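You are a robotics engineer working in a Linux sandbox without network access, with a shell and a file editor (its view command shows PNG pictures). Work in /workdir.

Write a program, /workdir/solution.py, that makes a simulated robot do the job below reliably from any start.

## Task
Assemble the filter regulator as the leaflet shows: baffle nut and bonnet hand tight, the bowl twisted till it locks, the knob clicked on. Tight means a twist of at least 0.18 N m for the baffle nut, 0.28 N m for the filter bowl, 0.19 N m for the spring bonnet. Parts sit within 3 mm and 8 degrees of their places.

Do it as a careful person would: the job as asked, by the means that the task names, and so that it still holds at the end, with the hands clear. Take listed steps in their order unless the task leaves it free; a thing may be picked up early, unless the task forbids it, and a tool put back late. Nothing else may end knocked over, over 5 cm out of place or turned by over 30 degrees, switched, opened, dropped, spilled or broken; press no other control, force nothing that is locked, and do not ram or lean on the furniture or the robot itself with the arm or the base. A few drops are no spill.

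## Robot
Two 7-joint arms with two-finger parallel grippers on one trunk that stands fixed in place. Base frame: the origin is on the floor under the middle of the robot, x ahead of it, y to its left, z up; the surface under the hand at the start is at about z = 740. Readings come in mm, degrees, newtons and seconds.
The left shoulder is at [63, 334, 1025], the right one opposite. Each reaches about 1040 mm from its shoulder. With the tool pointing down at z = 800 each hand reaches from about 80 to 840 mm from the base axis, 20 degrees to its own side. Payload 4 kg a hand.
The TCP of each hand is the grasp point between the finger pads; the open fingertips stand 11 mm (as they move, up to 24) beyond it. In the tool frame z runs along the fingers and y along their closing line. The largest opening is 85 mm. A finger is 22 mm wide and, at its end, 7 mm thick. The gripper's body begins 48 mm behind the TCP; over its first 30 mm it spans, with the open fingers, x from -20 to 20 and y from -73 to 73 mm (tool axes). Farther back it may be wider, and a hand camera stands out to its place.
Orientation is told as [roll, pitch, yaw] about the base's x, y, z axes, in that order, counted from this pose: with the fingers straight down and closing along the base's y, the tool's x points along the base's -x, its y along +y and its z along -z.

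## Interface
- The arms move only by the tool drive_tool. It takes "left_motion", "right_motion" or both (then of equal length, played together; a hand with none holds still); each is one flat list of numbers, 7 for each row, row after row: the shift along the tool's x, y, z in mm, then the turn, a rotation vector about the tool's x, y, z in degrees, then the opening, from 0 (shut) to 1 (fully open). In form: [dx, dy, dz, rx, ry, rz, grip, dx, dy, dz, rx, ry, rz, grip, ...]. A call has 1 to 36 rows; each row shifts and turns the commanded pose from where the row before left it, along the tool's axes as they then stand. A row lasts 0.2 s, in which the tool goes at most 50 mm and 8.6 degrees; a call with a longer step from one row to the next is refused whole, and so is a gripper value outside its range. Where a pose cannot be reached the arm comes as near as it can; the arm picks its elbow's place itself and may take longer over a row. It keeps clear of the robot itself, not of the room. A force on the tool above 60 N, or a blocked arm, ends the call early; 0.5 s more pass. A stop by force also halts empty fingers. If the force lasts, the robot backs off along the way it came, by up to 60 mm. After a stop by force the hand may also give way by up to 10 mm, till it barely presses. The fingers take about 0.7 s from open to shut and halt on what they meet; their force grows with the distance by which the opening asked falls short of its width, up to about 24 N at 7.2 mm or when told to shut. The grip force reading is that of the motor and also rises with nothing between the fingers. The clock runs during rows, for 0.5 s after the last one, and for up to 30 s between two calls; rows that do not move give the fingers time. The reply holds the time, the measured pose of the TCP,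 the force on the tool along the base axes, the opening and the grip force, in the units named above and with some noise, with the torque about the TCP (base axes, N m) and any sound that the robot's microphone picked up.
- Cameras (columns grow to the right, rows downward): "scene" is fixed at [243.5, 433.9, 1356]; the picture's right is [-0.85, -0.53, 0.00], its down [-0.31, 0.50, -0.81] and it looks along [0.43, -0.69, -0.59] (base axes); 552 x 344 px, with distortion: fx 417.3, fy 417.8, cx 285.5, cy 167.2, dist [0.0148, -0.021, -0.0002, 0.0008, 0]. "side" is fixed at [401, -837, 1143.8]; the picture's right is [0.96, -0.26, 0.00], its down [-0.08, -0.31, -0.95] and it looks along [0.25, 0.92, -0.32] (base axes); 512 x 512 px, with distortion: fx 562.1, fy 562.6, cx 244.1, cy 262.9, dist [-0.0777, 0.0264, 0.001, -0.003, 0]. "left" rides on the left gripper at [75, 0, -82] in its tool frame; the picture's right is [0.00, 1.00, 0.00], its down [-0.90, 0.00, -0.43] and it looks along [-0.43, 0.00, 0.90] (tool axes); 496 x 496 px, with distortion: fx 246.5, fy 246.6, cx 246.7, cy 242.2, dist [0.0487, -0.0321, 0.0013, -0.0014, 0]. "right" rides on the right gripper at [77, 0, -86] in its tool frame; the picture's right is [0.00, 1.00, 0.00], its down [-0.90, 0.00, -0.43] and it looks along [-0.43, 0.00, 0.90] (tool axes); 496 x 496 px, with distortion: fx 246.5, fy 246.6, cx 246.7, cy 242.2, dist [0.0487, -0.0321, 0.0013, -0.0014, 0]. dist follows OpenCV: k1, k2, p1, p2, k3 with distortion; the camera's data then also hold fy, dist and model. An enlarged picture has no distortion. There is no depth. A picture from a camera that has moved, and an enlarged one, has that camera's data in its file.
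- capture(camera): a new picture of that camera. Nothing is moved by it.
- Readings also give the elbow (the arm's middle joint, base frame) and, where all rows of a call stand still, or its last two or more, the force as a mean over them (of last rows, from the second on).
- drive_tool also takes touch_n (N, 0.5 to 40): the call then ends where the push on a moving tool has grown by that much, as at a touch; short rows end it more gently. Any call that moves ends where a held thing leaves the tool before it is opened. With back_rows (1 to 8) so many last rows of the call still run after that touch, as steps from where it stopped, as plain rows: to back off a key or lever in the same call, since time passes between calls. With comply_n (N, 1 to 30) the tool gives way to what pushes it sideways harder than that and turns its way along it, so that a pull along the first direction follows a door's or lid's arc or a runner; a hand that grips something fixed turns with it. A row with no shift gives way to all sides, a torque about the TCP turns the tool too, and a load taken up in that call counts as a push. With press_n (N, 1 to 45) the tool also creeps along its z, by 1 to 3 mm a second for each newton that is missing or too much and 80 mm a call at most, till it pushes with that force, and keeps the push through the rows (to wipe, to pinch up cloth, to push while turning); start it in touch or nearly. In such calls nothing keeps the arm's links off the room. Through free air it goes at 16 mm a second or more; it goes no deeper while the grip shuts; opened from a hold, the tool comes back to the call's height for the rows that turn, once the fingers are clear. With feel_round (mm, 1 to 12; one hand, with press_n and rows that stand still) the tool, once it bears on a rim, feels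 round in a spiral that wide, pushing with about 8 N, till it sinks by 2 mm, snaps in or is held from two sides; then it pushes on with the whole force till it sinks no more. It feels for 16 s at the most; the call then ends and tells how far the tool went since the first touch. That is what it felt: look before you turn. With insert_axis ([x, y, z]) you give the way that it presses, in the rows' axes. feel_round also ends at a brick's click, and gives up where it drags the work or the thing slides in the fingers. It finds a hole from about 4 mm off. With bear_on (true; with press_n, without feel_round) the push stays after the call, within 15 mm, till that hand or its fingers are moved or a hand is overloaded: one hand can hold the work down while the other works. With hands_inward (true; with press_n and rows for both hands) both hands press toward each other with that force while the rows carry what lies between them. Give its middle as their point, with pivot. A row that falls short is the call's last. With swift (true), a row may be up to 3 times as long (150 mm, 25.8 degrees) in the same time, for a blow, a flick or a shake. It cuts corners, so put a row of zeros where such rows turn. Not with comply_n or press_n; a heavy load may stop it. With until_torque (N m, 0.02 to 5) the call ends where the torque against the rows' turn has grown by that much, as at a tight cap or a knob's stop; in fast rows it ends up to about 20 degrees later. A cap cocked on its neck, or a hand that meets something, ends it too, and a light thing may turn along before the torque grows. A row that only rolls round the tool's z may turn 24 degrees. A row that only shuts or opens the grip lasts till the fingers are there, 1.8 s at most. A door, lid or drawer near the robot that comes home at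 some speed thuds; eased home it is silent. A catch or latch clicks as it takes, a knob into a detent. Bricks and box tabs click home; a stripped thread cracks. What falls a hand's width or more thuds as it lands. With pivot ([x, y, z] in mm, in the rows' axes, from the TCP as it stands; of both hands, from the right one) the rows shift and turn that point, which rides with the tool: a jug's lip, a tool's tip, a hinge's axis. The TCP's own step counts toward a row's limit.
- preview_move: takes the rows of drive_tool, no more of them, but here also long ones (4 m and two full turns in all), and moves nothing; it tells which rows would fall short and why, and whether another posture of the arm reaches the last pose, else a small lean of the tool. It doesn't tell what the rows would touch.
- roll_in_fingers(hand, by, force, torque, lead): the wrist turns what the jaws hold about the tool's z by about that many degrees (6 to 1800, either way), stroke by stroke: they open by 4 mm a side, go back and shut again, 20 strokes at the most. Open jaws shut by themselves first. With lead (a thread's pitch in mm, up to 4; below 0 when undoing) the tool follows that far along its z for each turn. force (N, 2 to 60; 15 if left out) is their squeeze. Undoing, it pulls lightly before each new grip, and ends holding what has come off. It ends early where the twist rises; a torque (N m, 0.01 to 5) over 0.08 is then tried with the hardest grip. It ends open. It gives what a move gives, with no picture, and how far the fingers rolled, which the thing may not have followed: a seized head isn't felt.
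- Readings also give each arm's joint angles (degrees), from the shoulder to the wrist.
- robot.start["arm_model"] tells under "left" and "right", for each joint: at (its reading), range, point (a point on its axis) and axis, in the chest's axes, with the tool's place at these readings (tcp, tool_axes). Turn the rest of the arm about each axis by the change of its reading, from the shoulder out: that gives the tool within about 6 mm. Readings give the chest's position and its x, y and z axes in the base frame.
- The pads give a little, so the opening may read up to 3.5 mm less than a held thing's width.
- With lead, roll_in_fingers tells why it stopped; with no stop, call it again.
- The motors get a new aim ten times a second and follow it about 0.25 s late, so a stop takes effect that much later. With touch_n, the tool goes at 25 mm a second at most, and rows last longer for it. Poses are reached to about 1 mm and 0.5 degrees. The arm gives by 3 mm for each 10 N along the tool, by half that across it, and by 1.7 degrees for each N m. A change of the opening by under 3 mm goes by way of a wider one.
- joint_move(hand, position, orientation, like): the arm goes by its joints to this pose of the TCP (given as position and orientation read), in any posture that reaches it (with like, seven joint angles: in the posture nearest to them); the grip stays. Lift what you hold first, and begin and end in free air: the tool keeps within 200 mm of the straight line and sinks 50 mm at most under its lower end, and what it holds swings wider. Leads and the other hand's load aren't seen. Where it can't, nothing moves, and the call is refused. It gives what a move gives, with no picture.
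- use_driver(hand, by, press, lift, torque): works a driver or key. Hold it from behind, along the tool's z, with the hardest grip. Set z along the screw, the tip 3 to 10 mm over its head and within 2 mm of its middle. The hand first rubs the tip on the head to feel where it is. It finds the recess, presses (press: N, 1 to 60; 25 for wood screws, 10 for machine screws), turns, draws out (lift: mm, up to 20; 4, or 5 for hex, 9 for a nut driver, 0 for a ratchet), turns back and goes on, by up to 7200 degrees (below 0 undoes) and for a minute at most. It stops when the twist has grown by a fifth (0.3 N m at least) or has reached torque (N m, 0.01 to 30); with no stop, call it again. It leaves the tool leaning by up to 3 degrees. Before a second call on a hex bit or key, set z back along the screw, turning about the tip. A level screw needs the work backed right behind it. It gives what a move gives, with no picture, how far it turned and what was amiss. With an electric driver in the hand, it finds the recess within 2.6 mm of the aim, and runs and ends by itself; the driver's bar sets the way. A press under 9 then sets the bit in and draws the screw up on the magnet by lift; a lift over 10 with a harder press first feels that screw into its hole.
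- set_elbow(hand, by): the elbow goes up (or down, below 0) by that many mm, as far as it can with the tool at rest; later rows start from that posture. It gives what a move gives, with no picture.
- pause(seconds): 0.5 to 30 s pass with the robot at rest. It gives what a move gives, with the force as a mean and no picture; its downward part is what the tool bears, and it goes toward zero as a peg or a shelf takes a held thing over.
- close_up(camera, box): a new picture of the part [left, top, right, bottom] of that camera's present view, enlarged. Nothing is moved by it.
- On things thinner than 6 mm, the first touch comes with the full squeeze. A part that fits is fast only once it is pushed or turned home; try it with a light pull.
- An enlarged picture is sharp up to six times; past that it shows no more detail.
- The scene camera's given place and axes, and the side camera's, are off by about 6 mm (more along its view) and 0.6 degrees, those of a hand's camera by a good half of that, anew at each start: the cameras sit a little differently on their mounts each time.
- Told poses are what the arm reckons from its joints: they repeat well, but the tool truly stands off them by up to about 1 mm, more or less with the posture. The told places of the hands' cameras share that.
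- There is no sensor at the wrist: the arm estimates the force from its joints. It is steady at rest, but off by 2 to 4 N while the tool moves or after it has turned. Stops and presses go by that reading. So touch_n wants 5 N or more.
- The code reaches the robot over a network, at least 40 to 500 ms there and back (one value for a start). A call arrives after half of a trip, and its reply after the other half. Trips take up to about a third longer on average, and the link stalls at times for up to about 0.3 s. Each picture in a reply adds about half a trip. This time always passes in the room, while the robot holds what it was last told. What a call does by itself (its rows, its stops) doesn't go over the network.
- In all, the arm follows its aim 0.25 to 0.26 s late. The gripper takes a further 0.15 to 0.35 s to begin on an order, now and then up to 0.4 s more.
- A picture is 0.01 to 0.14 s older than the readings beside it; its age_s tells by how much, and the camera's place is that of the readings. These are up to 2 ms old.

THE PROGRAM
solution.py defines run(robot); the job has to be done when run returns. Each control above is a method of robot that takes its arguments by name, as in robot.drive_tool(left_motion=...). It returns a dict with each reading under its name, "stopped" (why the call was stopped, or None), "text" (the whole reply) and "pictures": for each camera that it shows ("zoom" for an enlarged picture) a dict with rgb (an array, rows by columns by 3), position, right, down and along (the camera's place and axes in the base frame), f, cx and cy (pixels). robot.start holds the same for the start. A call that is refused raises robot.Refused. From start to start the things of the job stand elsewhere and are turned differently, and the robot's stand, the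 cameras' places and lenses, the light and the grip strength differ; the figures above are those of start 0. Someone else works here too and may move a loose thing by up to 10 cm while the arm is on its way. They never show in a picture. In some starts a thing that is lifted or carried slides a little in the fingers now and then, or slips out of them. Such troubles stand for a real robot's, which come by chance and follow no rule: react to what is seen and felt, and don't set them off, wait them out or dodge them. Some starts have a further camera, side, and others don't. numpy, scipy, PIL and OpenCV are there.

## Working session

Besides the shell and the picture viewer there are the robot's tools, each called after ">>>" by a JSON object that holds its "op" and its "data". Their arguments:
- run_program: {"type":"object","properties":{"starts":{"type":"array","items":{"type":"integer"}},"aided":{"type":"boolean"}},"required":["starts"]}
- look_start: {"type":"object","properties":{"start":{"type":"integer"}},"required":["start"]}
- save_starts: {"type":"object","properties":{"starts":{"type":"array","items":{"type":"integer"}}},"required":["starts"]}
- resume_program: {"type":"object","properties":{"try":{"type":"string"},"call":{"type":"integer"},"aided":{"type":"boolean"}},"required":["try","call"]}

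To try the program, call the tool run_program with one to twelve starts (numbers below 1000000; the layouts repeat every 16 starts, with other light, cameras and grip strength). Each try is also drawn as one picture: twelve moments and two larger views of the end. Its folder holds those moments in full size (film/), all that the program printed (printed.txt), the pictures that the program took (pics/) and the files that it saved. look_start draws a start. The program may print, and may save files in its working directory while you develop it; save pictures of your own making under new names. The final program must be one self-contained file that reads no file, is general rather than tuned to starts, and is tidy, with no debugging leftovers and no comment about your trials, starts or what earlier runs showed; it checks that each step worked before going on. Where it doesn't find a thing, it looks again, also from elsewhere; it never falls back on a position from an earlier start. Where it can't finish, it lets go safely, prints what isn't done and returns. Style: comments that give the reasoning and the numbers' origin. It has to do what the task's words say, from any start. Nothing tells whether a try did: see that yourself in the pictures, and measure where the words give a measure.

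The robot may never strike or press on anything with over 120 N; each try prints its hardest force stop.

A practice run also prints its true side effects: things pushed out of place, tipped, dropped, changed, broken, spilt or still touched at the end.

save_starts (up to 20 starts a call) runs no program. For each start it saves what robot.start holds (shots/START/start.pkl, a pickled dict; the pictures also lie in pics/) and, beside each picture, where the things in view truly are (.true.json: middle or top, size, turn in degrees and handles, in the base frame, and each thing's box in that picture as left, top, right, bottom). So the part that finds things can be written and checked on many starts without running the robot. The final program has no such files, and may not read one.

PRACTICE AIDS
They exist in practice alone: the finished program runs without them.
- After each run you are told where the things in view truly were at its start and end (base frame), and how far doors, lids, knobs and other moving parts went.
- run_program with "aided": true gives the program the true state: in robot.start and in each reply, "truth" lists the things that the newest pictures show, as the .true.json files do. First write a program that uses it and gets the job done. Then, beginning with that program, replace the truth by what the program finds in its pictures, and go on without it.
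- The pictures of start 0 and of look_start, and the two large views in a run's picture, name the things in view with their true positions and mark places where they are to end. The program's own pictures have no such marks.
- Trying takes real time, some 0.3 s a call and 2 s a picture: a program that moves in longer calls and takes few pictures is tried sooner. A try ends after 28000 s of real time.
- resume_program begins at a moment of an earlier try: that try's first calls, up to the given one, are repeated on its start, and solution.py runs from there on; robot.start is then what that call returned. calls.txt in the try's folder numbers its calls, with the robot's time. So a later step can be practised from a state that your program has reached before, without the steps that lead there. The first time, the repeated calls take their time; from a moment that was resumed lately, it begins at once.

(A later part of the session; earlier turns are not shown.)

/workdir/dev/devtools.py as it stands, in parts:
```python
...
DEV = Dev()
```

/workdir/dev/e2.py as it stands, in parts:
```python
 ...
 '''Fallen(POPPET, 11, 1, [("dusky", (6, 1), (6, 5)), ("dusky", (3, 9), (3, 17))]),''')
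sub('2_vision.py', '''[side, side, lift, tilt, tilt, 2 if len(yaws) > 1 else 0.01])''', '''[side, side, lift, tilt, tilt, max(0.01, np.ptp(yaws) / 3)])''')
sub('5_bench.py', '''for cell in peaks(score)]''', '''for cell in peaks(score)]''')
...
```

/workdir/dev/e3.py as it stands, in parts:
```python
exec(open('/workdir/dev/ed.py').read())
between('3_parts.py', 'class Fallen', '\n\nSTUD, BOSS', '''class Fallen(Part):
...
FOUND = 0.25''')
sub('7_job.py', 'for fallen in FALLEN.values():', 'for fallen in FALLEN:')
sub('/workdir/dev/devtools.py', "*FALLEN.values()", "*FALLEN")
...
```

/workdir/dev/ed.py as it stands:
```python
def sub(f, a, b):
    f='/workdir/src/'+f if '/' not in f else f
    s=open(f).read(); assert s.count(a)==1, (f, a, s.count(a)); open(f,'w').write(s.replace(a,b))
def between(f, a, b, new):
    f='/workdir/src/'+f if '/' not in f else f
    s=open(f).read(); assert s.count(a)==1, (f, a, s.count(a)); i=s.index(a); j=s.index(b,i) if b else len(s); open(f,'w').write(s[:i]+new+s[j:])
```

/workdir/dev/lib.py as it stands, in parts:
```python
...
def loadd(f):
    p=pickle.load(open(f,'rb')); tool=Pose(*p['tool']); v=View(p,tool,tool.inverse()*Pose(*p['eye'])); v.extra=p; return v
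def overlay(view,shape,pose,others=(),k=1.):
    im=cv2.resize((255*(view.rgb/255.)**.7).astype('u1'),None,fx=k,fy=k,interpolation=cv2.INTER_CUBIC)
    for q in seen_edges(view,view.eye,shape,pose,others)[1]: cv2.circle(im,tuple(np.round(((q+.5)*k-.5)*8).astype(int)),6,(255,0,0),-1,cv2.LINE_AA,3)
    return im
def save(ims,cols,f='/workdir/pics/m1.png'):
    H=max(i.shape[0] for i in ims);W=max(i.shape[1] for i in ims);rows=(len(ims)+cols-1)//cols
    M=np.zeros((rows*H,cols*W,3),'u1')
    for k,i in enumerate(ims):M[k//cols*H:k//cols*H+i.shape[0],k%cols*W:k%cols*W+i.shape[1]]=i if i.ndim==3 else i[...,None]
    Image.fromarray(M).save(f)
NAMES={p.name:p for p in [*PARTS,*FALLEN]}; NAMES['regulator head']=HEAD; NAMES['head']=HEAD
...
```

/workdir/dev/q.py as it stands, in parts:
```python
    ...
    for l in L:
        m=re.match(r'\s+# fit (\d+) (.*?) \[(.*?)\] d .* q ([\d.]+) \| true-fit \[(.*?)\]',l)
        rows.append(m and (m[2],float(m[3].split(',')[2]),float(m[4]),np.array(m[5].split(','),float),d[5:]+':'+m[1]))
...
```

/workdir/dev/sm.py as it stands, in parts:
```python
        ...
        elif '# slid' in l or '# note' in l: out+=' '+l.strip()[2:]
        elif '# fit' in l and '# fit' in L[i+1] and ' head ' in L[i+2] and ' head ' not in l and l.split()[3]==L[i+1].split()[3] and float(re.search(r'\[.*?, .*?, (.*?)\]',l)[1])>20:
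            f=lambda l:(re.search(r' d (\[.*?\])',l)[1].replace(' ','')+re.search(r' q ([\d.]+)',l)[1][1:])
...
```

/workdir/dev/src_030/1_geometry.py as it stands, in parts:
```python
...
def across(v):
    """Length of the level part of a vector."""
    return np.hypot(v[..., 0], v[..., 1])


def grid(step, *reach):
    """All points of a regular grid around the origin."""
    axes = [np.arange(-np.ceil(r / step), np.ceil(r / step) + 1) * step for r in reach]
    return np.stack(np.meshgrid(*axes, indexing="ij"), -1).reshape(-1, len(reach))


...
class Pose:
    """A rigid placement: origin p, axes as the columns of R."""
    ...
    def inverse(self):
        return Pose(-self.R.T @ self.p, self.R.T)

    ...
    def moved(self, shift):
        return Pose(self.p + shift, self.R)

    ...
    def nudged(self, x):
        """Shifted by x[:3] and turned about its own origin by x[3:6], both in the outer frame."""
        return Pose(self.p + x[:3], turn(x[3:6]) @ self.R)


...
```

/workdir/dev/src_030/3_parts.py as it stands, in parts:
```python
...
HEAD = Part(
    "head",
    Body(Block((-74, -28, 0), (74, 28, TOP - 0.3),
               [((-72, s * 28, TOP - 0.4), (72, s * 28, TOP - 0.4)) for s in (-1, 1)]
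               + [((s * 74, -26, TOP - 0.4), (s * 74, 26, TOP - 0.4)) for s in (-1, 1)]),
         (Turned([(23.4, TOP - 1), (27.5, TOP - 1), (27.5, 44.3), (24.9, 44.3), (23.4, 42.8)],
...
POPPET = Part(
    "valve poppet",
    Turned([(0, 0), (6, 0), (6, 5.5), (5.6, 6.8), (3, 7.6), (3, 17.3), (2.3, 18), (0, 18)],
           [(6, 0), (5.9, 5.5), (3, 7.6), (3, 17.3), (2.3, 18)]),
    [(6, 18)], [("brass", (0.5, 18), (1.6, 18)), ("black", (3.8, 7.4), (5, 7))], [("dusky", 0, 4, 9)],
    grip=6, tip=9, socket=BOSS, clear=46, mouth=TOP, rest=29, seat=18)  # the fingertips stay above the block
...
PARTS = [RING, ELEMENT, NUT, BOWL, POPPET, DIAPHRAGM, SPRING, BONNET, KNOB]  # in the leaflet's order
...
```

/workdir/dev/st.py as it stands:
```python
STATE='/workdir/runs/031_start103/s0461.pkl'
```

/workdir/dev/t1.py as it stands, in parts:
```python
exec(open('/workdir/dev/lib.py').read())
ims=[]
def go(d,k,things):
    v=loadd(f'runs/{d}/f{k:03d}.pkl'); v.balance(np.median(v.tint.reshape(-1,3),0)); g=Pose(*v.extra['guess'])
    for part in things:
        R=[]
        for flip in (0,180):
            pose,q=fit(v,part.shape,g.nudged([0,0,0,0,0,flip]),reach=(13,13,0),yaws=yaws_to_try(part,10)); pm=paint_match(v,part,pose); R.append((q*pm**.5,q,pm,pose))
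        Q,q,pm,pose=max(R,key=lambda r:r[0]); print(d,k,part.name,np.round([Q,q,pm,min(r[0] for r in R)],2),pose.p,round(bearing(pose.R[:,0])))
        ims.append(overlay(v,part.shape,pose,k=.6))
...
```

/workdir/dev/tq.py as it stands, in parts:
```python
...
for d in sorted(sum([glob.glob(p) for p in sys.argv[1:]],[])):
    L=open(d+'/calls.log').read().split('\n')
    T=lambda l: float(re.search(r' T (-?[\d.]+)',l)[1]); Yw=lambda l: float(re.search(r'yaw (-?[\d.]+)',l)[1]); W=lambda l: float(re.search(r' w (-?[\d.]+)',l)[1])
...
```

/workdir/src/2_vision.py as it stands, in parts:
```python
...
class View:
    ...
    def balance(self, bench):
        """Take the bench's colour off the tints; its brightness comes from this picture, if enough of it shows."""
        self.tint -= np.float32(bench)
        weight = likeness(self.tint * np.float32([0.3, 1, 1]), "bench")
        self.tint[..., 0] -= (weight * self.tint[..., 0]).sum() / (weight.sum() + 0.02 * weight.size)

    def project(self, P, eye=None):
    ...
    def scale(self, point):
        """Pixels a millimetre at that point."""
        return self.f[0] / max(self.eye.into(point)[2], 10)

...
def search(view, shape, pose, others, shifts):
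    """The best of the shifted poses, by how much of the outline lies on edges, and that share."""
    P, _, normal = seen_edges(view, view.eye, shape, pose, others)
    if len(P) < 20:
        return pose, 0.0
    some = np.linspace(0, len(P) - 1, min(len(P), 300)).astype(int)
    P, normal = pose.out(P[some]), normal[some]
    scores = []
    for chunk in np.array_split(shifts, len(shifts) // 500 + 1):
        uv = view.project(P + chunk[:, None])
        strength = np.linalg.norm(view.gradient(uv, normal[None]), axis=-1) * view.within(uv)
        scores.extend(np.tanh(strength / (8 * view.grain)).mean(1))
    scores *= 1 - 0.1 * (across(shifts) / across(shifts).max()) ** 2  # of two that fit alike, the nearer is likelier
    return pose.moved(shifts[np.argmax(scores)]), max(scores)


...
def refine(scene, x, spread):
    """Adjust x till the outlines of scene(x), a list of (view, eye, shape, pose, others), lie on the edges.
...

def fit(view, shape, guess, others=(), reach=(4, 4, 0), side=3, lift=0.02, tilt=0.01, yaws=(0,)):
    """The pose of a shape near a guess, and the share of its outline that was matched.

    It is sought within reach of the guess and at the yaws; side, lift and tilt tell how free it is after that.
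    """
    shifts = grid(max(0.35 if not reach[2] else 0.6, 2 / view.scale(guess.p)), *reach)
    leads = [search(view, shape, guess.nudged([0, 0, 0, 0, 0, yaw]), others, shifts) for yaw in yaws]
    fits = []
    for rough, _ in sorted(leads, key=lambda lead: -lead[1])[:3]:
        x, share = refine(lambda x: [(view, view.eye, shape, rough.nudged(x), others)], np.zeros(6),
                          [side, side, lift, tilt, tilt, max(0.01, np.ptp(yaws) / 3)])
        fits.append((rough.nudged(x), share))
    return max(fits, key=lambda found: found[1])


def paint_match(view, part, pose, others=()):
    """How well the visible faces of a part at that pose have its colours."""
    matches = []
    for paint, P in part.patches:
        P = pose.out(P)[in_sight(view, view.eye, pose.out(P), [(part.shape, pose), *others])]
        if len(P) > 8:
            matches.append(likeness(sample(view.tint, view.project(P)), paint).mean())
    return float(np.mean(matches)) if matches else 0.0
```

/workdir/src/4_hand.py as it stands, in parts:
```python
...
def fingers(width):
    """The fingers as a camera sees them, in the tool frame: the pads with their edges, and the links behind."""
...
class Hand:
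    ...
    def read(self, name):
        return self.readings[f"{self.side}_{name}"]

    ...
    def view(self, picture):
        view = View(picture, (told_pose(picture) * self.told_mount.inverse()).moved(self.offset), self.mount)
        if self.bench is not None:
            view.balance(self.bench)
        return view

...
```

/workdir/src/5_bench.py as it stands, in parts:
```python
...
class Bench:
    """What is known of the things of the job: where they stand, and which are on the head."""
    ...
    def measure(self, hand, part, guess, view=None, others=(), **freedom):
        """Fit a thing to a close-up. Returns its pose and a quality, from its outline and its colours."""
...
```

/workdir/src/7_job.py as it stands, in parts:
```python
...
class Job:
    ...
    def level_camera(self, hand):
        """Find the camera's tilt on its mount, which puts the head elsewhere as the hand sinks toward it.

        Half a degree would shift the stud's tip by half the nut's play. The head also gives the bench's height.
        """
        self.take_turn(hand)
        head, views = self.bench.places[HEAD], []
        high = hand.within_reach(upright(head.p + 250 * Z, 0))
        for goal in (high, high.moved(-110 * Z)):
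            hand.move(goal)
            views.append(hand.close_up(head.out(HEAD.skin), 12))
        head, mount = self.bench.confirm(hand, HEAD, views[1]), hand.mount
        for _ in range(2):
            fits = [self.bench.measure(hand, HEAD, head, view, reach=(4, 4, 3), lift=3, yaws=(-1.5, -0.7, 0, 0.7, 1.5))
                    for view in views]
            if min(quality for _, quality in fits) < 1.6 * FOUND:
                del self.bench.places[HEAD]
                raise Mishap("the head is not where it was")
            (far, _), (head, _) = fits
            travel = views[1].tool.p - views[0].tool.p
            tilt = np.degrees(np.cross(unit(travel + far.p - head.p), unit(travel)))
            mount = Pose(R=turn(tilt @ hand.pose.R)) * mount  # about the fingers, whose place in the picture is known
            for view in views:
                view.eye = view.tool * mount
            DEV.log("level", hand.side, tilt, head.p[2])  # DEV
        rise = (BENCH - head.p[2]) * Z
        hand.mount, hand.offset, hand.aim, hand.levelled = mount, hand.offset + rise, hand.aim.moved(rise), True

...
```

```bash
cd /workdir; du -sh runs; df -h . | tail -1; ls runs | wc -l; cat > dev/inhand.py <<'E'
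exec(open('/workdir/dev/lib.py').read())
import re,os
def cases(pattern):
    for d in sorted(glob.glob('/workdir/runs/'+pattern)):
        if not os.path.exists(d+'/calls.log'): continue
        L=open(d+'/calls.log').read().split('\n'); side=None
        vs=sorted(glob.glob(d+'/v*.pkl'))[:2]
        if len(vs)<2: continue
        benches={('left' if p['tool'][0][1]>0 else 'right'):p['bench'] for p in map(lambda f:pickle.load(open(f,'rb')),vs)}
        for i,l in enumerate(L[:-3]):
            m=re.match(r'\d+ [\d.]+\s+(left|right): .* w ([\d.]+)',l)
            if m: side,w=m[1],float(m[2])
            if '# fit' in l and '# fit' in L[i+1] and ' head ' not in l and l.split()[3]==L[i+1].split()[3] and '# fit' not in L[i-1] and float(re.search(r'\[.*?, .*?, (.*?)\]',l)[1])>20:
                k=int(l.split()[2]); f=f'{d}/f{k:03d}.pkl'
                if not os.path.exists(f) or ' head ' not in L[i+2]: continue
                v=loadd(f); v.balance(benches[side]); part=NAMES[v.extra['part']]
                b=Bench(); b.places[HEAD]=Pose(*pickle.load(open(f'{d}/f{k+2:03d}.pkl','rb'))['guess'])
                b.fitted={p:p.seat for p in PARTS[:PARTS.index(part)]}
                t=re.search(r'true-fit \[(.*?)\]',l)
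                true=None if not t else v.extra['pose'][0]+np.array(eval(t[1]))
                th=re.search(r'true-fit \[(.*?)\]',L[i+2])
                class H:
                    load=part; width=w; pose=v.tool
                    def in_view(s,but): return [(fingers(s.width),s.pose)]
                yield dict(name=f'{d[14:]}/{k}',view=v,part=part,bench=b,hand=H(),guess=Pose(*v.extra['guess']),true=true,headerr=None if not th else np.array(eval(th[1])),q=[float(re.search(r' q ([\d.]+)',x)[1]) for x in L[i:i+2]],old=[Pose(*pickle.load(open(f'{d}/f{k+j:03d}.pkl','rb'))['pose']) for j in (0,1)])
E
python3 - <<'E'
exec(open('/workdir/dev/inhand.py').read())
for c in cases('0[23]*'):
    T=c['view'].tool; g=c['guess']
    if c['part'] is POPPET or c['q'][1]>1.3*c['q'][0] or (c['true'] is not None and abs((c['true']-g.p)[2])>2):
        print(c['name'],c['part'].name,c['q'],(c['old'][0].p-g.p)@T.R,(c['old'][1].p-g.p)@T.R,'true',None if c['true'] is None else (c['true']-g.p-c['headerr'])@T.R)
E
```

```text
20G	runs
/dev/vda        252G   22G   60G  27% /
80
020_start10/141 valve poppet [0.35, 0.37] [-0.44 -0.56  0.  ] [-4.47  0.81  6.74] true [ 0.7   0.26 -0.3 ]
020_start10/144 valve poppet [0.36, 0.39] [ 0.09 -0.03 -0.  ] [-1.16  0.63  1.83] true [ 1.77  0.46 -0.01]
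020_start11/75 baffle nut [0.43, 0.57] [-0.1   0.05  0.01] [-0.52  0.01  0.37] true [-0.5  -0.35 -0.6 ]
020_start11/147 valve poppet [0.44, 0.43] [-0.85  0.35 -0.  ] [-3.04 -0.45  3.83] true [-0.15 -0.05 -0.7 ]
020_start11/150 valve poppet [0.36, 0.36] [-0.02  0.48 -0.  ] [-1.53  0.55  2.44] true [ 0.56  0.49 -0.8 ]
020_start11/207 setting knob [0.43, 0.73] [ 0.88 -0.27  0.01] [ 0.15 -0.08  1.56] true [0.07 0.23 1.7 ]
020_start12/78 baffle nut [0.45, 0.61] [-0.25 -0.06  0.  ] [-0.45  0.    0.06] true [-0.05 -0.06 -0.5 ]
020_start12/135 valve poppet [0.36, 0.43] [-0.54  0.01  0.  ] [-2.52  0.02  2.59] true [-0.88 -0.75 -0.3 ]
020_start12/138 valve poppet [0.43, 0.38] [-0.45 -0.02  0.  ] [-1.19 -0.02  1.29] true [ 0.12 -0.22 -0.1 ]
020_start12/198 setting knob [0.51, 0.69] [-0.53 -0.2  -0.01] [ 0.19  0.   -0.69] true [ 0.57 -0.7  -0.51]
020_start13/122 filter bowl [0.13, 0.56] [ 1.05 -0.09  0.01] [-0.29  0.01  2.87] true [0.23 0.4  4.21]
020_start13/151 valve poppet [0.35, 0.4] [-0.4  -0.96  0.  ] [-2.68  0.07  3.33] true [ 0.68 -0.64  0.1 ]
020_start13/154 valve poppet [0.38, 0.39] [-0.41  0.43 -0.  ] [-1.82 -0.06  2.52] true [1.44 1.12 0.2 ]
020_start14/206 valve poppet [0.34, 0.37] [-0.4  -0.83  0.  ] [-3.02 -0.19  3.79] true [ 0.   -0.22 -0.4 ]
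020_start14/209 valve poppet [0.35, 0.43] [ 0.09 -0.01  0.  ] [-2.53  0.69  3.74] true [ 0.62  1.22 -0.8 ]
020_start15/49 filter element [0.37, 0.61] [2.01 0.26 0.  ] [-0.31 -0.08  2.32] true [-0.59 -0.24  1.71]
020_start15/123 valve poppet [0.41, 0.44] [-0.29 -0.04 -0.  ] [-2.31 -0.06  3.59] true [ 0.67  0.32 -0.5 ]
020_start15/126 valve poppet [0.45, 0.4] [ 0.02 -0.01  0.  ] [-1.43  0.    2.62] true [ 0.63  0.39 -0.3 ]
020_start15/152 diaphragm [0.31, 0.44] [-0.11 -0.37  0.  ] [ 1.49 -0.09 -2.41] true [ 0.56 -0.14  1.9 ]
020_start15/155 diaphragm [0.33, 0.3] [ 0.32  0.03 -0.  ] [ 1.06  0.24 -2.47] true [-0.47  0.02  6.4 ]
020_start15/209 spring bonnet [0.19, 0.54] [3.12 1.15 0.01] [0.36 0.74 8.27] true [0.29 0.14 9.4 ]
020_start16/79 baffle nut [0.42, 0.55] [0.07 0.03 0.  ] [-0.3   0.04  0.36] true [ 0.57  0.53 -0.1 ]
020_start4/61 filter element [0.35, 0.72] [-1.79 -0.31 -0.01] [-0.17 -0.01 -3.  ] true [ 0.32 -0.41 -3.5 ]
020_start4/139 valve poppet [0.38, 0.34] [-0.27  0.58 -0.  ] [-4.23  0.65  5.85] true [ 0.43 -0.4   0.2 ]
020_start4/142 valve poppet [0.36, 0.38] [-0.43 -0.67  0.  ] [-2.44 -0.7   3.54] true [ 0.6  -0.34  0.  ]
020_start6/129 valve poppet [0.39, 0.4] [-0.11 -0.78  0.  ] [-2.48  0.31  3.03] true [ 0.76  0.21 -0.1 ]
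020_start6/132 valve poppet [0.37, 0.37] [-0.36 -0.18 -0.  ] [-1.49  0.94  1.7 ] true [ 0.66  0.94 -0.4 ]
020_start6/153 range spring [0.32, 0.42] [0.42 0.24 0.  ] [-1.81 -0.09  4.14] true [-0.1  -0.37  0.  ]
020_start6/162 spring bonnet [0.22, 0.48] [-1.4  -0.14 -0.  ] [ 0.14 -0.04 -4.7 ] true [ 0.29 -0.84 -5.3 ]
020_start7/136 valve poppet [0.38, 0.44] [-0.1   0.48  0.  ] [-3.31  0.01  4.63] true [0.26 0.52 1.2 ]
020_start7/139 valve poppet [0.35, 0.41] [-0.19  0.04  0.  ] [-2.9   0.27  4.09] true [-0.11  0.11  1.1 ]
020_start8/132 valve poppet [0.36, 0.35] [-0.44 -0.89 -0.  ] [-3.88 -0.81  5.47] true [-0.38 -0.19  0.1 ]
020_start8/135 valve poppet [0.38, 0.44] [-0.1   0.09  0.  ] [-2.04  0.15  3.54] true [-0.21  0.38  0.2 ]
020_start9/130 valve poppet [0.56, 0.39] [-1.58  0.29  0.  ] [-3.79  0.91  2.96] true [-1.2   0.47  0.  ]
020_start9/133 valve poppet [0.51, 0.42] [-0.52 -0.05  0.  ] [-2.16  0.55  2.9 ] true [ 0.43 -0.07  0.  ]
020_start9/184 setting knob [0.53, 0.7] [-0.26 -0.08 -0.01] [ 0.6   0.08 -0.82] true [-0.25  0.92 -0.31]
031_start100/145 valve poppet [0.42, 0.37] [-0.59  0.85  0.  ] [-3.4   1.1   4.27] true [-0.68  1.05 -0.7 ]
031_start100/148 valve poppet [0.37, 0.35] [0.05 0.02 0.  ] [-2.3   0.41  3.42] true [-0.35 -0.3  -0.2 ]
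031_start100/159 diaphragm [0.47, 0.56] [0.09 0.12 0.01] [-0.39  0.17  2.06] true [-0.54  0.78  2.5 ]
031_start101/50 filter element [0.43, 0.63] [ 3.69 -0.81  0.  ] [ 0.38 -0.09  2.66] true [0.49 0.09 3.2 ]
031_start101/131 valve poppet [0.51, 0.54] [-0.23  0.13  0.  ] [-2.39 -0.01  2.77] true [ 0.26 -0.04  0.2 ]
031_start101/134 valve poppet [0.56, 0.48] [-0.52 -0.13  0.  ] [-2.04 -0.19  2.65] true [0.43 0.13 0.1 ]
031_start102/71 baffle nut [0.41, 0.62] [-0.17  0.14  0.01] [-0.86  0.07  0.68] true [-1.17  0.34 -0.29]
031_start102/135 valve poppet [0.41, 0.43] [-0.26 -0.68 -0.  ] [-2.73 -0.64  3.86] true [ 0.35 -0.41  0.7 ]
031_start102/138 valve poppet [0.37, 0.34] [-0.16 -0.11 -0.  ] [-2.33 -0.37  3.46] true [ 0.18 -0.01  0.7 ]
031_start103/130 valve poppet [0.38, 0.39] [-0.15  0.63 -0.  ] [-2.37 -0.06  3.55] true [ 0.98 -0.24  0.7 ]
031_start103/133 valve poppet [0.35, 0.38] [-0.03 -0.04  0.  ] [-2.1  -0.14  3.49] true [ 1.13 -0.63  0.4 ]
031_start104/134 valve poppet [0.36, 0.47] [ 0.08  0.42 -0.  ] [-1.98 -0.37  2.64] true [ 0.53 -0.11  0.3 ]
031_start104/137 valve poppet [0.42, 0.47] [-0.45 -0.61  0.  ] [-1.66 -0.75  2.04] true [ 0.81 -0.73  0.4 ]
031_start104/158 range spring [0.33, 0.43] [ 0.4   0.11 -0.  ] [-0.3  -0.22  2.09] true [ 1.3  -0.06 -0.  ]
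031_start105/124 valve poppet [0.4, 0.41] [-0.32 -0.67  0.  ] [-2.36 -0.85  3.46] true [-0.69  0.64  0.2 ]
031_start105/127 valve poppet [0.38, 0.43] [-0.16  0.02  0.  ] [-2.76 -0.25  4.14] true [-0.6   1.13  0.2 ]
031_start106/134 valve poppet [0.37, 0.36] [0.59 0.67 0.  ] [-1.88 -0.17  3.03] true [ 0.23 -0.15  0.1 ]
031_start106/137 valve poppet [0.34, 0.36] [-0.66 -0.77 -0.  ] [-3.05 -0.84  4.22] true [-0.68 -1.06 -0.1 ]
031_start106/167 spring bonnet [0.19, 0.57] [ 1.97 -0.11  0.  ] [-1.17  0.29  7.64] true [-0.44  0.78  8.4 ]
031_start14/126 valve poppet [0.43, 0.48] [-0.83 -0.41 -0.  ] [-2.78 -0.29  3.18] true [-0.05 -0.41  0.  ]
031_start14/129 valve poppet [0.41, 0.43] [-0.15  0.05 -0.  ] [-2.05  0.17  3.38] true [ 0.71  0.12 -0.6 ]
031_start15/127 valve poppet [0.37, 0.39] [0.27 0.54 0.  ] [-2.53 -0.23  4.  ] true [ 0.69 -0.2  -0.6 ]
031_start15/130 valve poppet [0.35, 0.39] [-0.35 -0.08 -0.  ] [-3.13  0.21  4.18] true [ 0.43 -0.86  0.1 ]
031_start16/138 valve poppet [0.39, 0.41] [-0.7  -0.59  0.  ] [-2.59  0.39  2.57] true [-0.33 -0.41  0.  ]
031_start16/141 valve poppet [0.39, 0.48] [-0.42  0.08  0.  ] [-2.9   0.1   4.35] true [-0.05  0.26  0.3 ]
031_start4/169 valve poppet [0.39, 0.4] [-0.81  0.57  0.  ] [-3.75  0.46  4.68] true [0.3  0.19 0.2 ]
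031_start4/172 valve poppet [0.36, 0.4] [ 0.07 -0.06  0.  ] [-2.61 -0.16  4.28] true [ 1.19 -0.3   0.2 ]
031_start7/94 baffle nut [0.38, 0.53] [ 0.62 -0.04  0.  ] [-1.11 -0.01  1.96] true [ 0.22 -0.03  0.3 ]
031_start7/158 valve poppet [0.3, 0.4] [0.19 0.73 0.  ] [-2.15 -0.2   3.  ] true [-0.07  0.26  0.6 ]
031_start7/161 valve poppet [0.42, 0.44] [ 0.11  0.05 -0.  ] [-0.53  0.12  1.18] true [ 2.34  0.5  -3.01]
034_start113/49 filter element [0.45, 0.63] [1.56 0.36 0.  ] [-0.03  0.    1.3 ] true None
034_start113/157 valve poppet [0.41, 0.38] [-0.41 -0.02 -0.  ] [-1.92 -0.15  2.72] true None
034_start113/160 valve poppet [0.42, 0.4] [-0.06 -0.36  0.  ] [-0.91 -0.09  1.72] true None
034_start114/130 valve poppet [0.17, 0.42] [-0.04 -1.47  0.01] [-4.53  0.38  7.53] true None
034_start115/136 valve poppet [0.18, 0.35] [ 0.12  1.22 -0.  ] [-3.63  0.02  5.8 ] true None
034_start117/72 baffle nut [0.46, 0.62] [-0.33 -0.14  0.  ] [-0.72 -0.11  0.32] true None
034_start117/136 valve poppet [0.5, 0.44] [-0.42 -0.15  0.  ] [-1.71 -0.23  2.29] true None
034_start117/139 valve poppet [0.56, 0.53] [0.08 0.04 0.  ] [-0.78 -0.    1.53] true None
034_start118/141 valve poppet [0.43, 0.4] [-0.29 -0.74 -0.  ] [-2.56 -1.09  3.49] true None
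034_start118/144 valve poppet [0.43, 0.43] [-0.07 -0.2  -0.  ] [-1.8  -0.33  2.85] true None
034_start118/186 spring bonnet [0.26, 0.54] [-1.58 -0.24 -0.  ] [-0.04 -0.17 -4.35] true None
034_start121/82 baffle nut [0.39, 0.56] [ 0.47 -0.01  0.  ] [-0.03  0.06  0.5 ] true None
034_start121/139 valve poppet [0.35, 0.53] [-0.99 -0.72  0.  ] [-1.95  0.36  0.78] true None
034_start121/142 valve poppet [0.45, 0.42] [ 0.06 -0.01 -0.  ] [-0.14 -0.02  0.38] true None
034_start123/149 valve poppet [0.37, 0.44] [-0.15 -0.55 -0.  ] [-2.1  -0.43  2.85] true None
034_start123/152 valve poppet [0.62, 0.45] [-0.35  0.52  0.  ] [-2.59  0.12  3.96] true None
034_start123/173 range spring [0.33, 0.43] [-0.43  0.12 -0.  ] [ 0.17  0.04 -1.47] true None
034_start124/124 valve poppet [0.17, 0.39] [ 0.39  1.4  -0.  ] [-3.81 -0.72  5.66] true None
034_start124/127 valve poppet [0.32, 0.34] [0.02 0.59 0.  ] [-1.67 -0.    2.84] true None
034_start125/169 valve poppet [0.18, 0.4] [ 0.71 -1.66  0.01] [-2.63 -0.43  5.3 ] true None
034_start125/172 valve poppet [0.46, 0.46] [-0.05 -0.01  0.  ] [-0.27  0.05  0.42] true None
034_start126/124 valve poppet [0.37, 0.43] [-0.6  -0.63  0.  ] [-2.17 -0.01  2.08] true None
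034_start126/127 valve poppet [0.37, 0.42] [ 0.03 -0.02  0.  ] [-2.02  0.05  3.31] true None
034_start127/128 valve poppet [0.39, 0.39] [-0.16  0.66 -0.  ] [-2.87  0.68  4.4 ] true None
034_start127/131 valve poppet [0.34, 0.36] [0.08 0.01 0.  ] [-2.1   0.36  3.19] true None
```

```bash
cd /workdir; cp -r src dev/src_034; python3 - <<'E'
exec(open('dev/ed.py').read())
between('2_vision.py','def fit(view','def paint_match','''def fit(view, shape, guess, others=(), reach=(4, 4, 0), axes=np.eye(3), tilt=0.01, yaws=(0,)):
    """The pose of a shape near a guess, and the share of its outline that was matched.

    It is sought within reach of the guess along the axes, and at the yaws; it may lean by about tilt.
    """
    shifts = grid(max(0.6 if all(reach) else 0.35, 2 / view.scale(guess.p)), *reach) @ axes.T
    leads = [search(view, shape, guess.nudged([0, 0, 0, 0, 0, yaw]), others, shifts) for yaw in yaws]
    fits = []
    for rough, _ in sorted(leads, key=lambda lead: -lead[1])[:3]:
        def placed(x):
            return rough.nudged(np.r_[axes @ x[:3], x[3:]])
        x, share = refine(lambda x: [(view, view.eye, shape, placed(x), others)], np.zeros(6),
                          [*np.clip(reach, 0.02, 3), tilt, tilt, max(0.01, np.ptp(yaws) / 3)])
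        fits.append((placed(x), share))
    return max(fits, key=lambda found: found[1])


''')
sub('2_vision.py','''    scores *= 1 - 0.1 * (across(shifts) / across(shifts).max()) ** 2  # of two that fit alike, the nearer is likelier
''','''    far = (shifts ** 2).sum(1)
    scores *= 1 - 0.1 * far / far.max()  # of two that fit alike, the nearer is likelier
''')
sub('7_job.py','reach=(4, 4, 3), lift=3, yaws','reach=(4, 4, 3), yaws')
E
cat > dev/i2.py <<'E'
exec(open('/workdir/dev/inhand.py').read())
DEV.fit=lambda *a:None
out=[]
for c in cases(sys.argv[1]):
    T=c['view'].tool; g=c['guess']; b,h,p,v=c['bench'],c['hand'],c['part'],c['view']
    loc=T.inverse()*g; dy=loc.p[1]; loc.p[1]=0; g0=T*loc
    A=b.measure(h,p,g0,v,reach=(3,0,0),axes=T.R,tilt=1)
    B=b.measure(h,p,g0.moved(-2*Z),v,reach=(0,0,8),axes=T.R,tilt=1)
    C=b.measure(h,p,A[0],v,reach=(.3,.3,0),axes=T.R,tilt=1)
    f=lambda r:f'{(r[0].p-g0.p)@T.R} {r[1]:.2f}'
    print(c['name'],p.name[:12],'old',(c['old'][0].p-g0.p)@T.R,c['q'][0],'A',f(A),'B',f(B),'C',f(C),'true',None if c['true'] is None else (c['true']-g0.p-c['headerr'])@T.R,flush=True)
E
(python3 dev/i2.py '020*' > /tmp/a1.txt &  python3 dev/i2.py '03[14]*' > /tmp/a2.txt; wait); wc -l /tmp/a?.txt; cat /tmp/a?.txt | grep poppet | cut -c1-200
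```

```text
  162 /tmp/a1.txt
  296 /tmp/a2.txt
  458 total
020_start10/141 valve poppet old [-0.44 -0.56  0.  ] 0.35 A [-0.69  0.    0.  ] 0.36 B [ 0.01 -0.   -1.19] 0.36 C [-0.71  0.05  0.  ] 0.35 true [ 0.7   0.26 -0.3 ]
020_start10/144 valve poppet old [ 0.09 -0.59 -0.  ] 0.36 A [-0.11  0.    0.  ] 0.34 B [ 0.01  0.   -0.19] 0.34 C [-0.12  0.05  0.  ] 0.35 true [ 1.77 -0.1  -0.01]
020_start11/147 valve poppet old [-0.85  0.35 -0.  ] 0.44 A [-0.91 -0.    0.  ] 0.38 B [-0.    0.   -1.54] 0.31 C [-0.92 -0.06  0.  ] 0.39 true [-0.15 -0.05 -0.7 ]
020_start11/150 valve poppet old [-0.02  0.84 -0.  ] 0.36 A [-0.02 -0.    0.  ] 0.40 B [-0.    0.   -0.02] 0.41 C [-0.01 -0.06  0.  ] 0.40 true [ 0.56  0.85 -0.8 ]
020_start12/135 valve poppet old [-0.54  0.01  0.  ] 0.36 A [-1.03 -0.    0.  ] 0.40 B [-0.    0.   -0.87] 0.35 C [-1.06 -0.02  0.  ] 0.41 true [-0.88 -0.75 -0.3 ]
020_start12/138 valve poppet old [-0.45 -0.02  0.  ] 0.43 A [-0.46  0.    0.  ] 0.41 B [-0.   -0.   -0.76] 0.37 C [-0.48  0.02  0.  ] 0.41 true [ 0.12 -0.22 -0.1 ]
020_start13/151 valve poppet old [-0.4  -0.96  0.  ] 0.35 A [-0.81  0.    0.  ] 0.35 B [-0.    0.01 -0.36] 0.26 C [-0.81  0.03  0.  ] 0.33 true [ 0.68 -0.64  0.1 ]
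020_start13/154 valve poppet old [-0.41 -0.53 -0.  ] 0.38 A [-0.33  0.    0.  ] 0.37 B [-0.    0.01 -0.55] 0.32 C [-0.37  0.18  0.  ] 0.40 true [1.44 0.16 0.2 ]
020_start14/206 valve poppet old [-0.4  -0.83  0.  ] 0.34 A [-0.93 -0.    0.  ] 0.31 B [ 0.   -0.   -0.57] 0.26 C [-0.93 -0.17  0.  ] 0.31 true [ 0.   -0.22 -0.4 ]
020_start14/209 valve poppet old [ 0.09 -0.83  0.  ] 0.35 A [-0.45 -0.    0.  ] 0.35 B [-0.   -0.   -0.67] 0.34 C [-0.44 -0.14  0.  ] 0.37 true [ 0.62  0.4  -0.8 ]
020_start15/123 valve poppet old [-0.29 -0.04 -0.  ] 0.41 A [-0.31 -0.    0.  ] 0.34 B [-0.01 -0.   -0.53] 0.34 C [-0.34 -0.05  0.  ] 0.41 true [ 0.67  0.32 -0.5 ]
020_start15/126 valve poppet old [ 0.02 -0.05  0.  ] 0.45 A [ 0.01 -0.    0.  ] 0.41 B [-0.01  0.    0.03] 0.41 C [ 0.01 -0.03  0.  ] 0.42 true [ 0.63  0.35 -0.3 ]
020_start4/139 valve poppet old [-0.27  0.58 -0.  ] 0.38 A [-0.2 -0.   0. ] 0.33 B [ 0.    0.   -0.29] 0.34 C [-0.22 -0.03  0.  ] 0.33 true [ 0.43 -0.4   0.2 ]
020_start4/142 valve poppet old [-0.43 -0.09  0.  ] 0.36 A [-0.42 -0.    0.  ] 0.32 B [ 0.    0.   -0.72] 0.29 C [-0.44 -0.06  0.  ] 0.35 true [0.6  0.25 0.  ]
020_start6/129 valve poppet old [-0.11 -0.78  0.  ] 0.39 A [-0.05  0.    0.  ] 0.28 B [-0.01  0.   -0.04] 0.28 C [-0.14 -0.71  0.  ] 0.34 true [ 0.76  0.21 -0.1 ]
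020_start6/132 valve poppet old [-0.36 -0.96 -0.  ] 0.37 A [-0.53  0.    0.  ] 0.33 B [-0.01  0.01 -0.82] 0.27 C [-0.49  0.17  0.  ] 0.36 true [ 0.66  0.16 -0.4 ]
020_start7/136 valve poppet old [-0.1   0.48  0.  ] 0.38 A [-0.09 -0.    0.  ] 0.41 B [ 0.01 -0.01 -0.11] 0.41 C [-0.1  -0.11  0.  ] 0.40 true [0.26 0.52 1.2 ]
020_start7/139 valve poppet old [-0.19  0.52  0.  ] 0.35 A [-0.4  0.   0. ] 0.40 B [ 0.01 -0.01 -0.68] 0.38 C [-0.43  0.09  0.  ] 0.38 true [-0.11  0.59  1.1 ]
020_start8/132 valve poppet old [-0.44 -0.89 -0.  ] 0.36 A [-0.93 -0.    0.  ] 0.32 B [-0.   -0.01 -0.52] 0.25 C [-0.94 -0.    0.  ] 0.33 true [-0.38 -0.19  0.1 ]
020_start8/135 valve poppet old [-0.1 -0.8  0. ] 0.38 A [-0.37  0.    0.  ] 0.32 B [-0.   -0.   -0.64] 0.31 C [-0.36  0.24  0.  ] 0.30 true [-0.21 -0.51  0.2 ]
020_start9/130 valve poppet old [-1.58  0.29  0.  ] 0.56 A [-1.63  0.    0.  ] 0.39 B [ 0.    0.02 -2.51] 0.41 C [-2.13  0.21  0.  ] 0.48 true [-1.2   0.47  0.  ]
020_start9/133 valve poppet old [-0.52  0.24  0.  ] 0.51 A [-0.52  0.    0.  ] 0.39 B [-0.    0.01 -0.86] 0.38 C [-0.54  0.17  0.  ] 0.43 true [0.43 0.21 0.  ]
031_start100/145 valve poppet old [-0.59  0.85  0.  ] 0.42 A [-0.9  0.   0. ] 0.47 B [ 0.   0.  -1.3] 0.36 C [-0.94  0.07  0.  ] 0.45 true [-0.68  1.05 -0.7 ]
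031_start100/148 valve poppet old [0.05 0.87 0.  ] 0.37 A [-0.27  0.    0.  ] 0.40 B [ 0.    0.   -0.43] 0.38 C [-0.29 -0.02  0.  ] 0.41 true [-0.35  0.55 -0.2 ]
031_start101/131 valve poppet old [-0.23  0.13  0.  ] 0.51 A [-0.25  0.01  0.  ] 0.40 B [ 0.01  0.   -0.38] 0.41 C [-0.83  0.08  0.  ] 0.46 true [ 0.26 -0.04  0.2 ]
031_start101/134 valve poppet old [-0.52  0.    0.  ] 0.56 A [-0.52  0.    0.  ] 0.46 B [ 0.01 -0.   -0.91] 0.45 C [-0.53  0.01  0.  ] 0.46 true [0.43 0.26 0.1 ]
031_start102/135 valve poppet old [-0.26 -0.68 -0.  ] 0.41 A [-0.64 -0.    0.  ] 0.39 B [-0.01 -0.   -0.  ] 0.36 C [-0.67 -0.03  0.  ] 0.42 true [ 0.35 -0.41  0.7 ]
031_start102/138 valve poppet old [-0.16 -0.79 -0.  ] 0.37 A [-0.33 -0.01  0.  ] 0.47 B [-0.01 -0.01 -0.51] 0.43 C [-0.34 -0.07  0.  ] 0.46 true [ 0.18 -0.69  0.7 ]
031_start103/130 valve poppet old [-0.15  0.63 -0.  ] 0.38 A [-0.45  0.    0.  ] 0.40 B [-0.    0.   -0.62] 0.36 C [-0.52  0.07  0.  ] 0.42 true [ 0.98 -0.24  0.7 ]
031_start103/133 valve poppet old [-0.03  0.6   0.  ] 0.35 A [-0.23 -0.    0.  ] 0.40 B [-0.    0.01 -0.38] 0.35 C [-0.24  0.01  0.  ] 0.40 true [1.13 0.   0.4 ]
031_start104/134 valve poppet old [ 0.08  0.42 -0.  ] 0.36 A [-0.44 -0.    0.  ] 0.35 B [-0.   -0.   -0.68] 0.39 C [-0.47  0.41  0.  ] 0.35 true [ 0.53 -0.11  0.3 ]
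031_start104/137 valve poppet old [-0.45 -0.19  0.  ] 0.42 A [-0.46 -0.    0.  ] 0.37 B [-0.    0.   -0.61] 0.29 C [-0.48  0.39  0.  ] 0.35 true [ 0.81 -0.3   0.4 ]
031_start105/124 valve poppet old [-0.32 -0.67  0.  ] 0.4 A [-0.78  0.    0.  ] 0.41 B [-0.   -0.   -0.27] 0.35 C [-0.8   0.02  0.  ] 0.41 true [-0.69  0.64  0.2 ]
031_start105/127 valve poppet old [-0.16 -0.65  0.  ] 0.38 A [-0.34 -0.    0.  ] 0.43 B [-0.   -0.   -0.57] 0.41 C [-0.4  -0.14  0.  ] 0.41 true [-0.6   0.47  0.2 ]
031_start106/134 valve poppet old [0.59 0.67 0.  ] 0.37 A [ 0.51 -0.    0.  ] 0.29 B [ 0.   -0.01  0.87] 0.27 C [0.51 0.72 0.  ] 0.39 true [ 0.23 -0.15  0.1 ]
031_start106/137 valve poppet old [-0.66 -0.1  -0.  ] 0.34 A [-0.66 -0.    0.  ] 0.35 B [-0.   -0.01 -1.1 ] 0.31 C [-0.68 -0.1   0.  ] 0.35 true [-0.68 -0.39 -0.1 ]
031_start14/126 valve poppet old [-0.83 -0.41 -0.  ] 0.43 A [-1.03 -0.    0.  ] 0.31 B [-0.01  0.   -0.82] 0.24 C [-1.02 -0.26  0.  ] 0.41 true [-0.05 -0.41  0.  ]
031_start14/129 valve poppet old [-0.15 -0.36 -0.  ] 0.41 A [-0.14 -0.    0.  ] 0.34 B [-0.01 -0.   -0.24] 0.34 C [-0.17 -0.33  0.  ] 0.45 true [ 0.71 -0.29 -0.6 ]
031_start15/127 valve poppet old [0.27 0.54 0.  ] 0.37 A [-0.33 -0.01  0.  ] 0.36 B [-0.   -0.01  0.22] 0.30 C [-0.31 -0.23  0.  ] 0.42 true [ 0.69 -0.2  -0.6 ]
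031_start15/130 valve poppet old [-0.35  0.46 -0.  ] 0.35 A [-0.53 -0.    0.  ] 0.37 B [-0.   -0.01 -0.75] 0.35 C [-0.54 -0.19  0.  ] 0.41 true [ 0.43 -0.33  0.1 ]
031_start16/138 valve poppet old [-0.7  -0.59  0.  ] 0.39 A [-0.83  0.01 -0.  ] 0.36 B [-0.    0.01 -1.33] 0.39 C [-1.05  0.23 -0.  ] 0.38 true [-0.33 -0.41  0.  ]
031_start16/141 valve poppet old [-0.42 -0.52  0.  ] 0.39 A [-0.49  0.01  0.  ] 0.43 B [ 0.    0.01 -0.88] 0.43 C [-0.5   0.16  0.  ] 0.47 true [-0.05 -0.33  0.3 ]
031_start4/169 valve poppet old [-0.81  0.57  0.  ] 0.39 A [-0.51 -0.    0.  ] 0.30 B [ 0.   -0.   -0.66] 0.28 C [-1.13 -0.04  0.  ] 0.38 true [0.3  0.19 0.2 ]
031_start4/172 valve poppet old [0.07 0.51 0.  ] 0.36 A [-0.23  0.    0.  ] 0.35 B [-0.    0.   -0.38] 0.31 C [-0.24  0.01  0.  ] 0.33 true [1.19 0.27 0.2 ]
031_start7/158 valve poppet old [0.19 0.73 0.  ] 0.3 A [ 0.18 -0.    0.  ] 0.32 B [ 0.   -0.    0.36] 0.34 C [ 0.18 -0.24  0.  ] 0.34 true [-0.07  0.26  0.6 ]
031_start7/161 valve poppet old [ 0.11 -0.15 -0.  ] 0.42 A [ 0.15 -0.   -0.  ] 0.44 B [ 0.01 -0.    0.24] 0.41 C [ 0.15  0.01 -0.  ] 0.44 true [ 2.34  0.29 -3.01]
034_start113/157 valve poppet old [-0.41 -0.02 -0.  ] 0.41 A [-0.39  0.    0.  ] 0.43 B [-0.01  0.01 -0.66] 0.41 C [-0.4  -0.02  0.  ] 0.44 true None
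034_start113/160 valve poppet old [-0.06 -0.38  0.  ] 0.42 A [0.06 0.   0.  ] 0.44 B [-0.01  0.01  0.14] 0.40 C [0.07 0.04 0.  ] 0.41 true None
034_start114/130 valve poppet old [-0.04 -1.47  0.01] 0.17 A [-0.54  0.    0.  ] 0.38 B [-0.01  0.01  0.16] 0.36 C [-0.55  0.09  0.  ] 0.41 true None
034_start115/136 valve poppet old [ 0.12  1.22 -0.  ] 0.18 A [0.15 0.   0.  ] 0.26 B [0.   0.   0.42] 0.26 C [-0.33  0.34  0.  ] 0.44 true None
034_start117/136 valve poppet old [-0.42 -0.15  0.  ] 0.5 A [-0.42 -0.01  0.  ] 0.49 B [ 0.   -0.01 -0.72] 0.48 C [-0.43 -0.14  0.  ] 0.53 true None
034_start117/139 valve poppet old [ 0.08 -0.11  0.  ] 0.56 A [ 0.05 -0.01  0.  ] 0.50 B [ 0.   -0.01  0.1 ] 0.51 C [ 0.09 -0.1   0.  ] 0.55 true None
034_start118/141 valve poppet old [-0.29 -0.74 -0.  ] 0.43 A [-0.62  0.    0.  ] 0.38 B [-0.01 -0.   -0.14] 0.35 C [-0.64  0.04  0.  ] 0.41 true None
034_start118/144 valve poppet old [-0.07 -0.94 -0.  ] 0.43 A [-0.29  0.    0.  ] 0.41 B [-0.01 -0.01 -0.48] 0.40 C [-0.33  0.14  0.  ] 0.42 true None
034_start121/139 valve poppet old [-0.99 -0.72  0.  ] 0.35 A [-0.74  0.   -0.  ] 0.37 B [ 0.    0.01 -1.18] 0.45 C [-0.73  0.21 -0.  ] 0.34 true None
034_start121/142 valve poppet old [ 0.06  0.35 -0.  ] 0.45 A [ 0.12  0.   -0.  ] 0.43 B [0.   0.01 0.2 ] 0.44 C [ 0.12  0.04 -0.  ] 0.37 true None
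034_start123/149 valve poppet old [-0.15 -0.55 -0.  ] 0.37 A [-0.52  0.    0.  ] 0.53 B [-0.    0.    0.01] 0.48 C [-0.54  0.05  0.  ] 0.52 true None
034_start123/152 valve poppet old [-0.35 -0.03  0.  ] 0.62 A [-0.35 -0.    0.  ] 0.57 B [-0.   -0.01 -0.59] 0.56 C [-0.37 -0.04  0.  ] 0.56 true None
034_start124/124 valve poppet old [ 0.39  1.4  -0.  ] 0.17 A [0.19 0.   0.  ] 0.29 B [0.   0.   0.34] 0.29 C [0.11 0.61 0.  ] 0.35 true None
034_start124/127 valve poppet old [ 0.02 -0.12  0.  ] 0.32 A [ 0.01 -0.01 -0.  ] 0.38 B [ 0.   -0.01  0.01] 0.38 C [ 0.01 -0.13 -0.  ] 0.35 true None
034_start125/169 valve poppet old [ 0.71 -1.66  0.01] 0.18 A [0.19 0.   0.  ] 0.46 B [0.   0.01 0.35] 0.45 C [0.18 0.02 0.  ] 0.45 true None
034_start125/172 valve poppet old [-0.05 -0.44  0.  ] 0.46 A [-0.    0.01 -0.  ] 0.45 B [ 0.01  0.02 -0.03] 0.46 C [-0.    0.15 -0.  ] 0.42 true None
034_start126/124 valve poppet old [-0.6  -0.63  0.  ] 0.37 A [-1. -0.  0.] 0.31 B [ 0.01  0.   -0.75] 0.26 C [-1.03 -0.05  0.  ] 0.34 true None
034_start126/127 valve poppet old [ 0.03 -0.65  0.  ] 0.37 A [-0.37 -0.    0.  ] 0.35 B [-0.01  0.   -0.6 ] 0.34 C [-0.38 -0.05  0.  ] 0.34 true None
034_start127/128 valve poppet old [-0.16  0.66 -0.  ] 0.39 A [-0.53  0.01  0.  ] 0.41 B [-0.    0.01 -0.91] 0.37 C [-0.56  0.09  0.  ] 0.42 true None
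034_start127/131 valve poppet old [0.08 0.67 0.  ] 0.34 A [-0.3   0.01  0.  ] 0.42 B [-0.    0.01 -0.52] 0.42 C [-0.34  0.11  0.  ] 0.46 true None
```

```bash
cd /workdir; cat > dev/i3.py <<'E'
exec(open('/workdir/dev/inhand.py').read())
DEV.fit=lambda *a:None
ims=[]
want={'031_start103/133','034_start115/136','031_start101/134'}
for c in cases('03[14]_start1[01][135]'):
    if c['name'] not in want: continue
    T=c['view'].tool; g=c['guess']; b,h,p,v=c['bench'],c['hand'],c['part'],c['view']
    loc=T.inverse()*g; loc.p[1]=0; g0=T*loc
    A=b.measure(h,p,g0,v,reach=(3,0,0),axes=T.R,tilt=1)
    uv=v.project(A[0].out([0,0,9]))*5
    for shape,pose in ((p.shape,A[0].moved([0,0,900])),(p.shape,A[0])):
        im=overlay(v,shape,pose,h.in_view(p),5); x,y=uv.astype(int)
        ims.append(im[max(0,y-280):y+280,max(0,x-280):x+280])
    print(c['name'],v.rgb.shape,v.scale(g.p), A[0].R[:,2]*57)
save(ims[0::2]+ims[1::2],3)
E
python3 dev/i3.py
```

```text
031_start101/134 (496, 496, 3) 7.522793003856508 [-2.43  0.94 56.94]
031_start103/133 (496, 496, 3) 7.544755076599517 [-2.46 -1.47 56.93]
034_start115/136 (496, 496, 3) 8.090581920352676 [-1.42  1.44 56.96]
```

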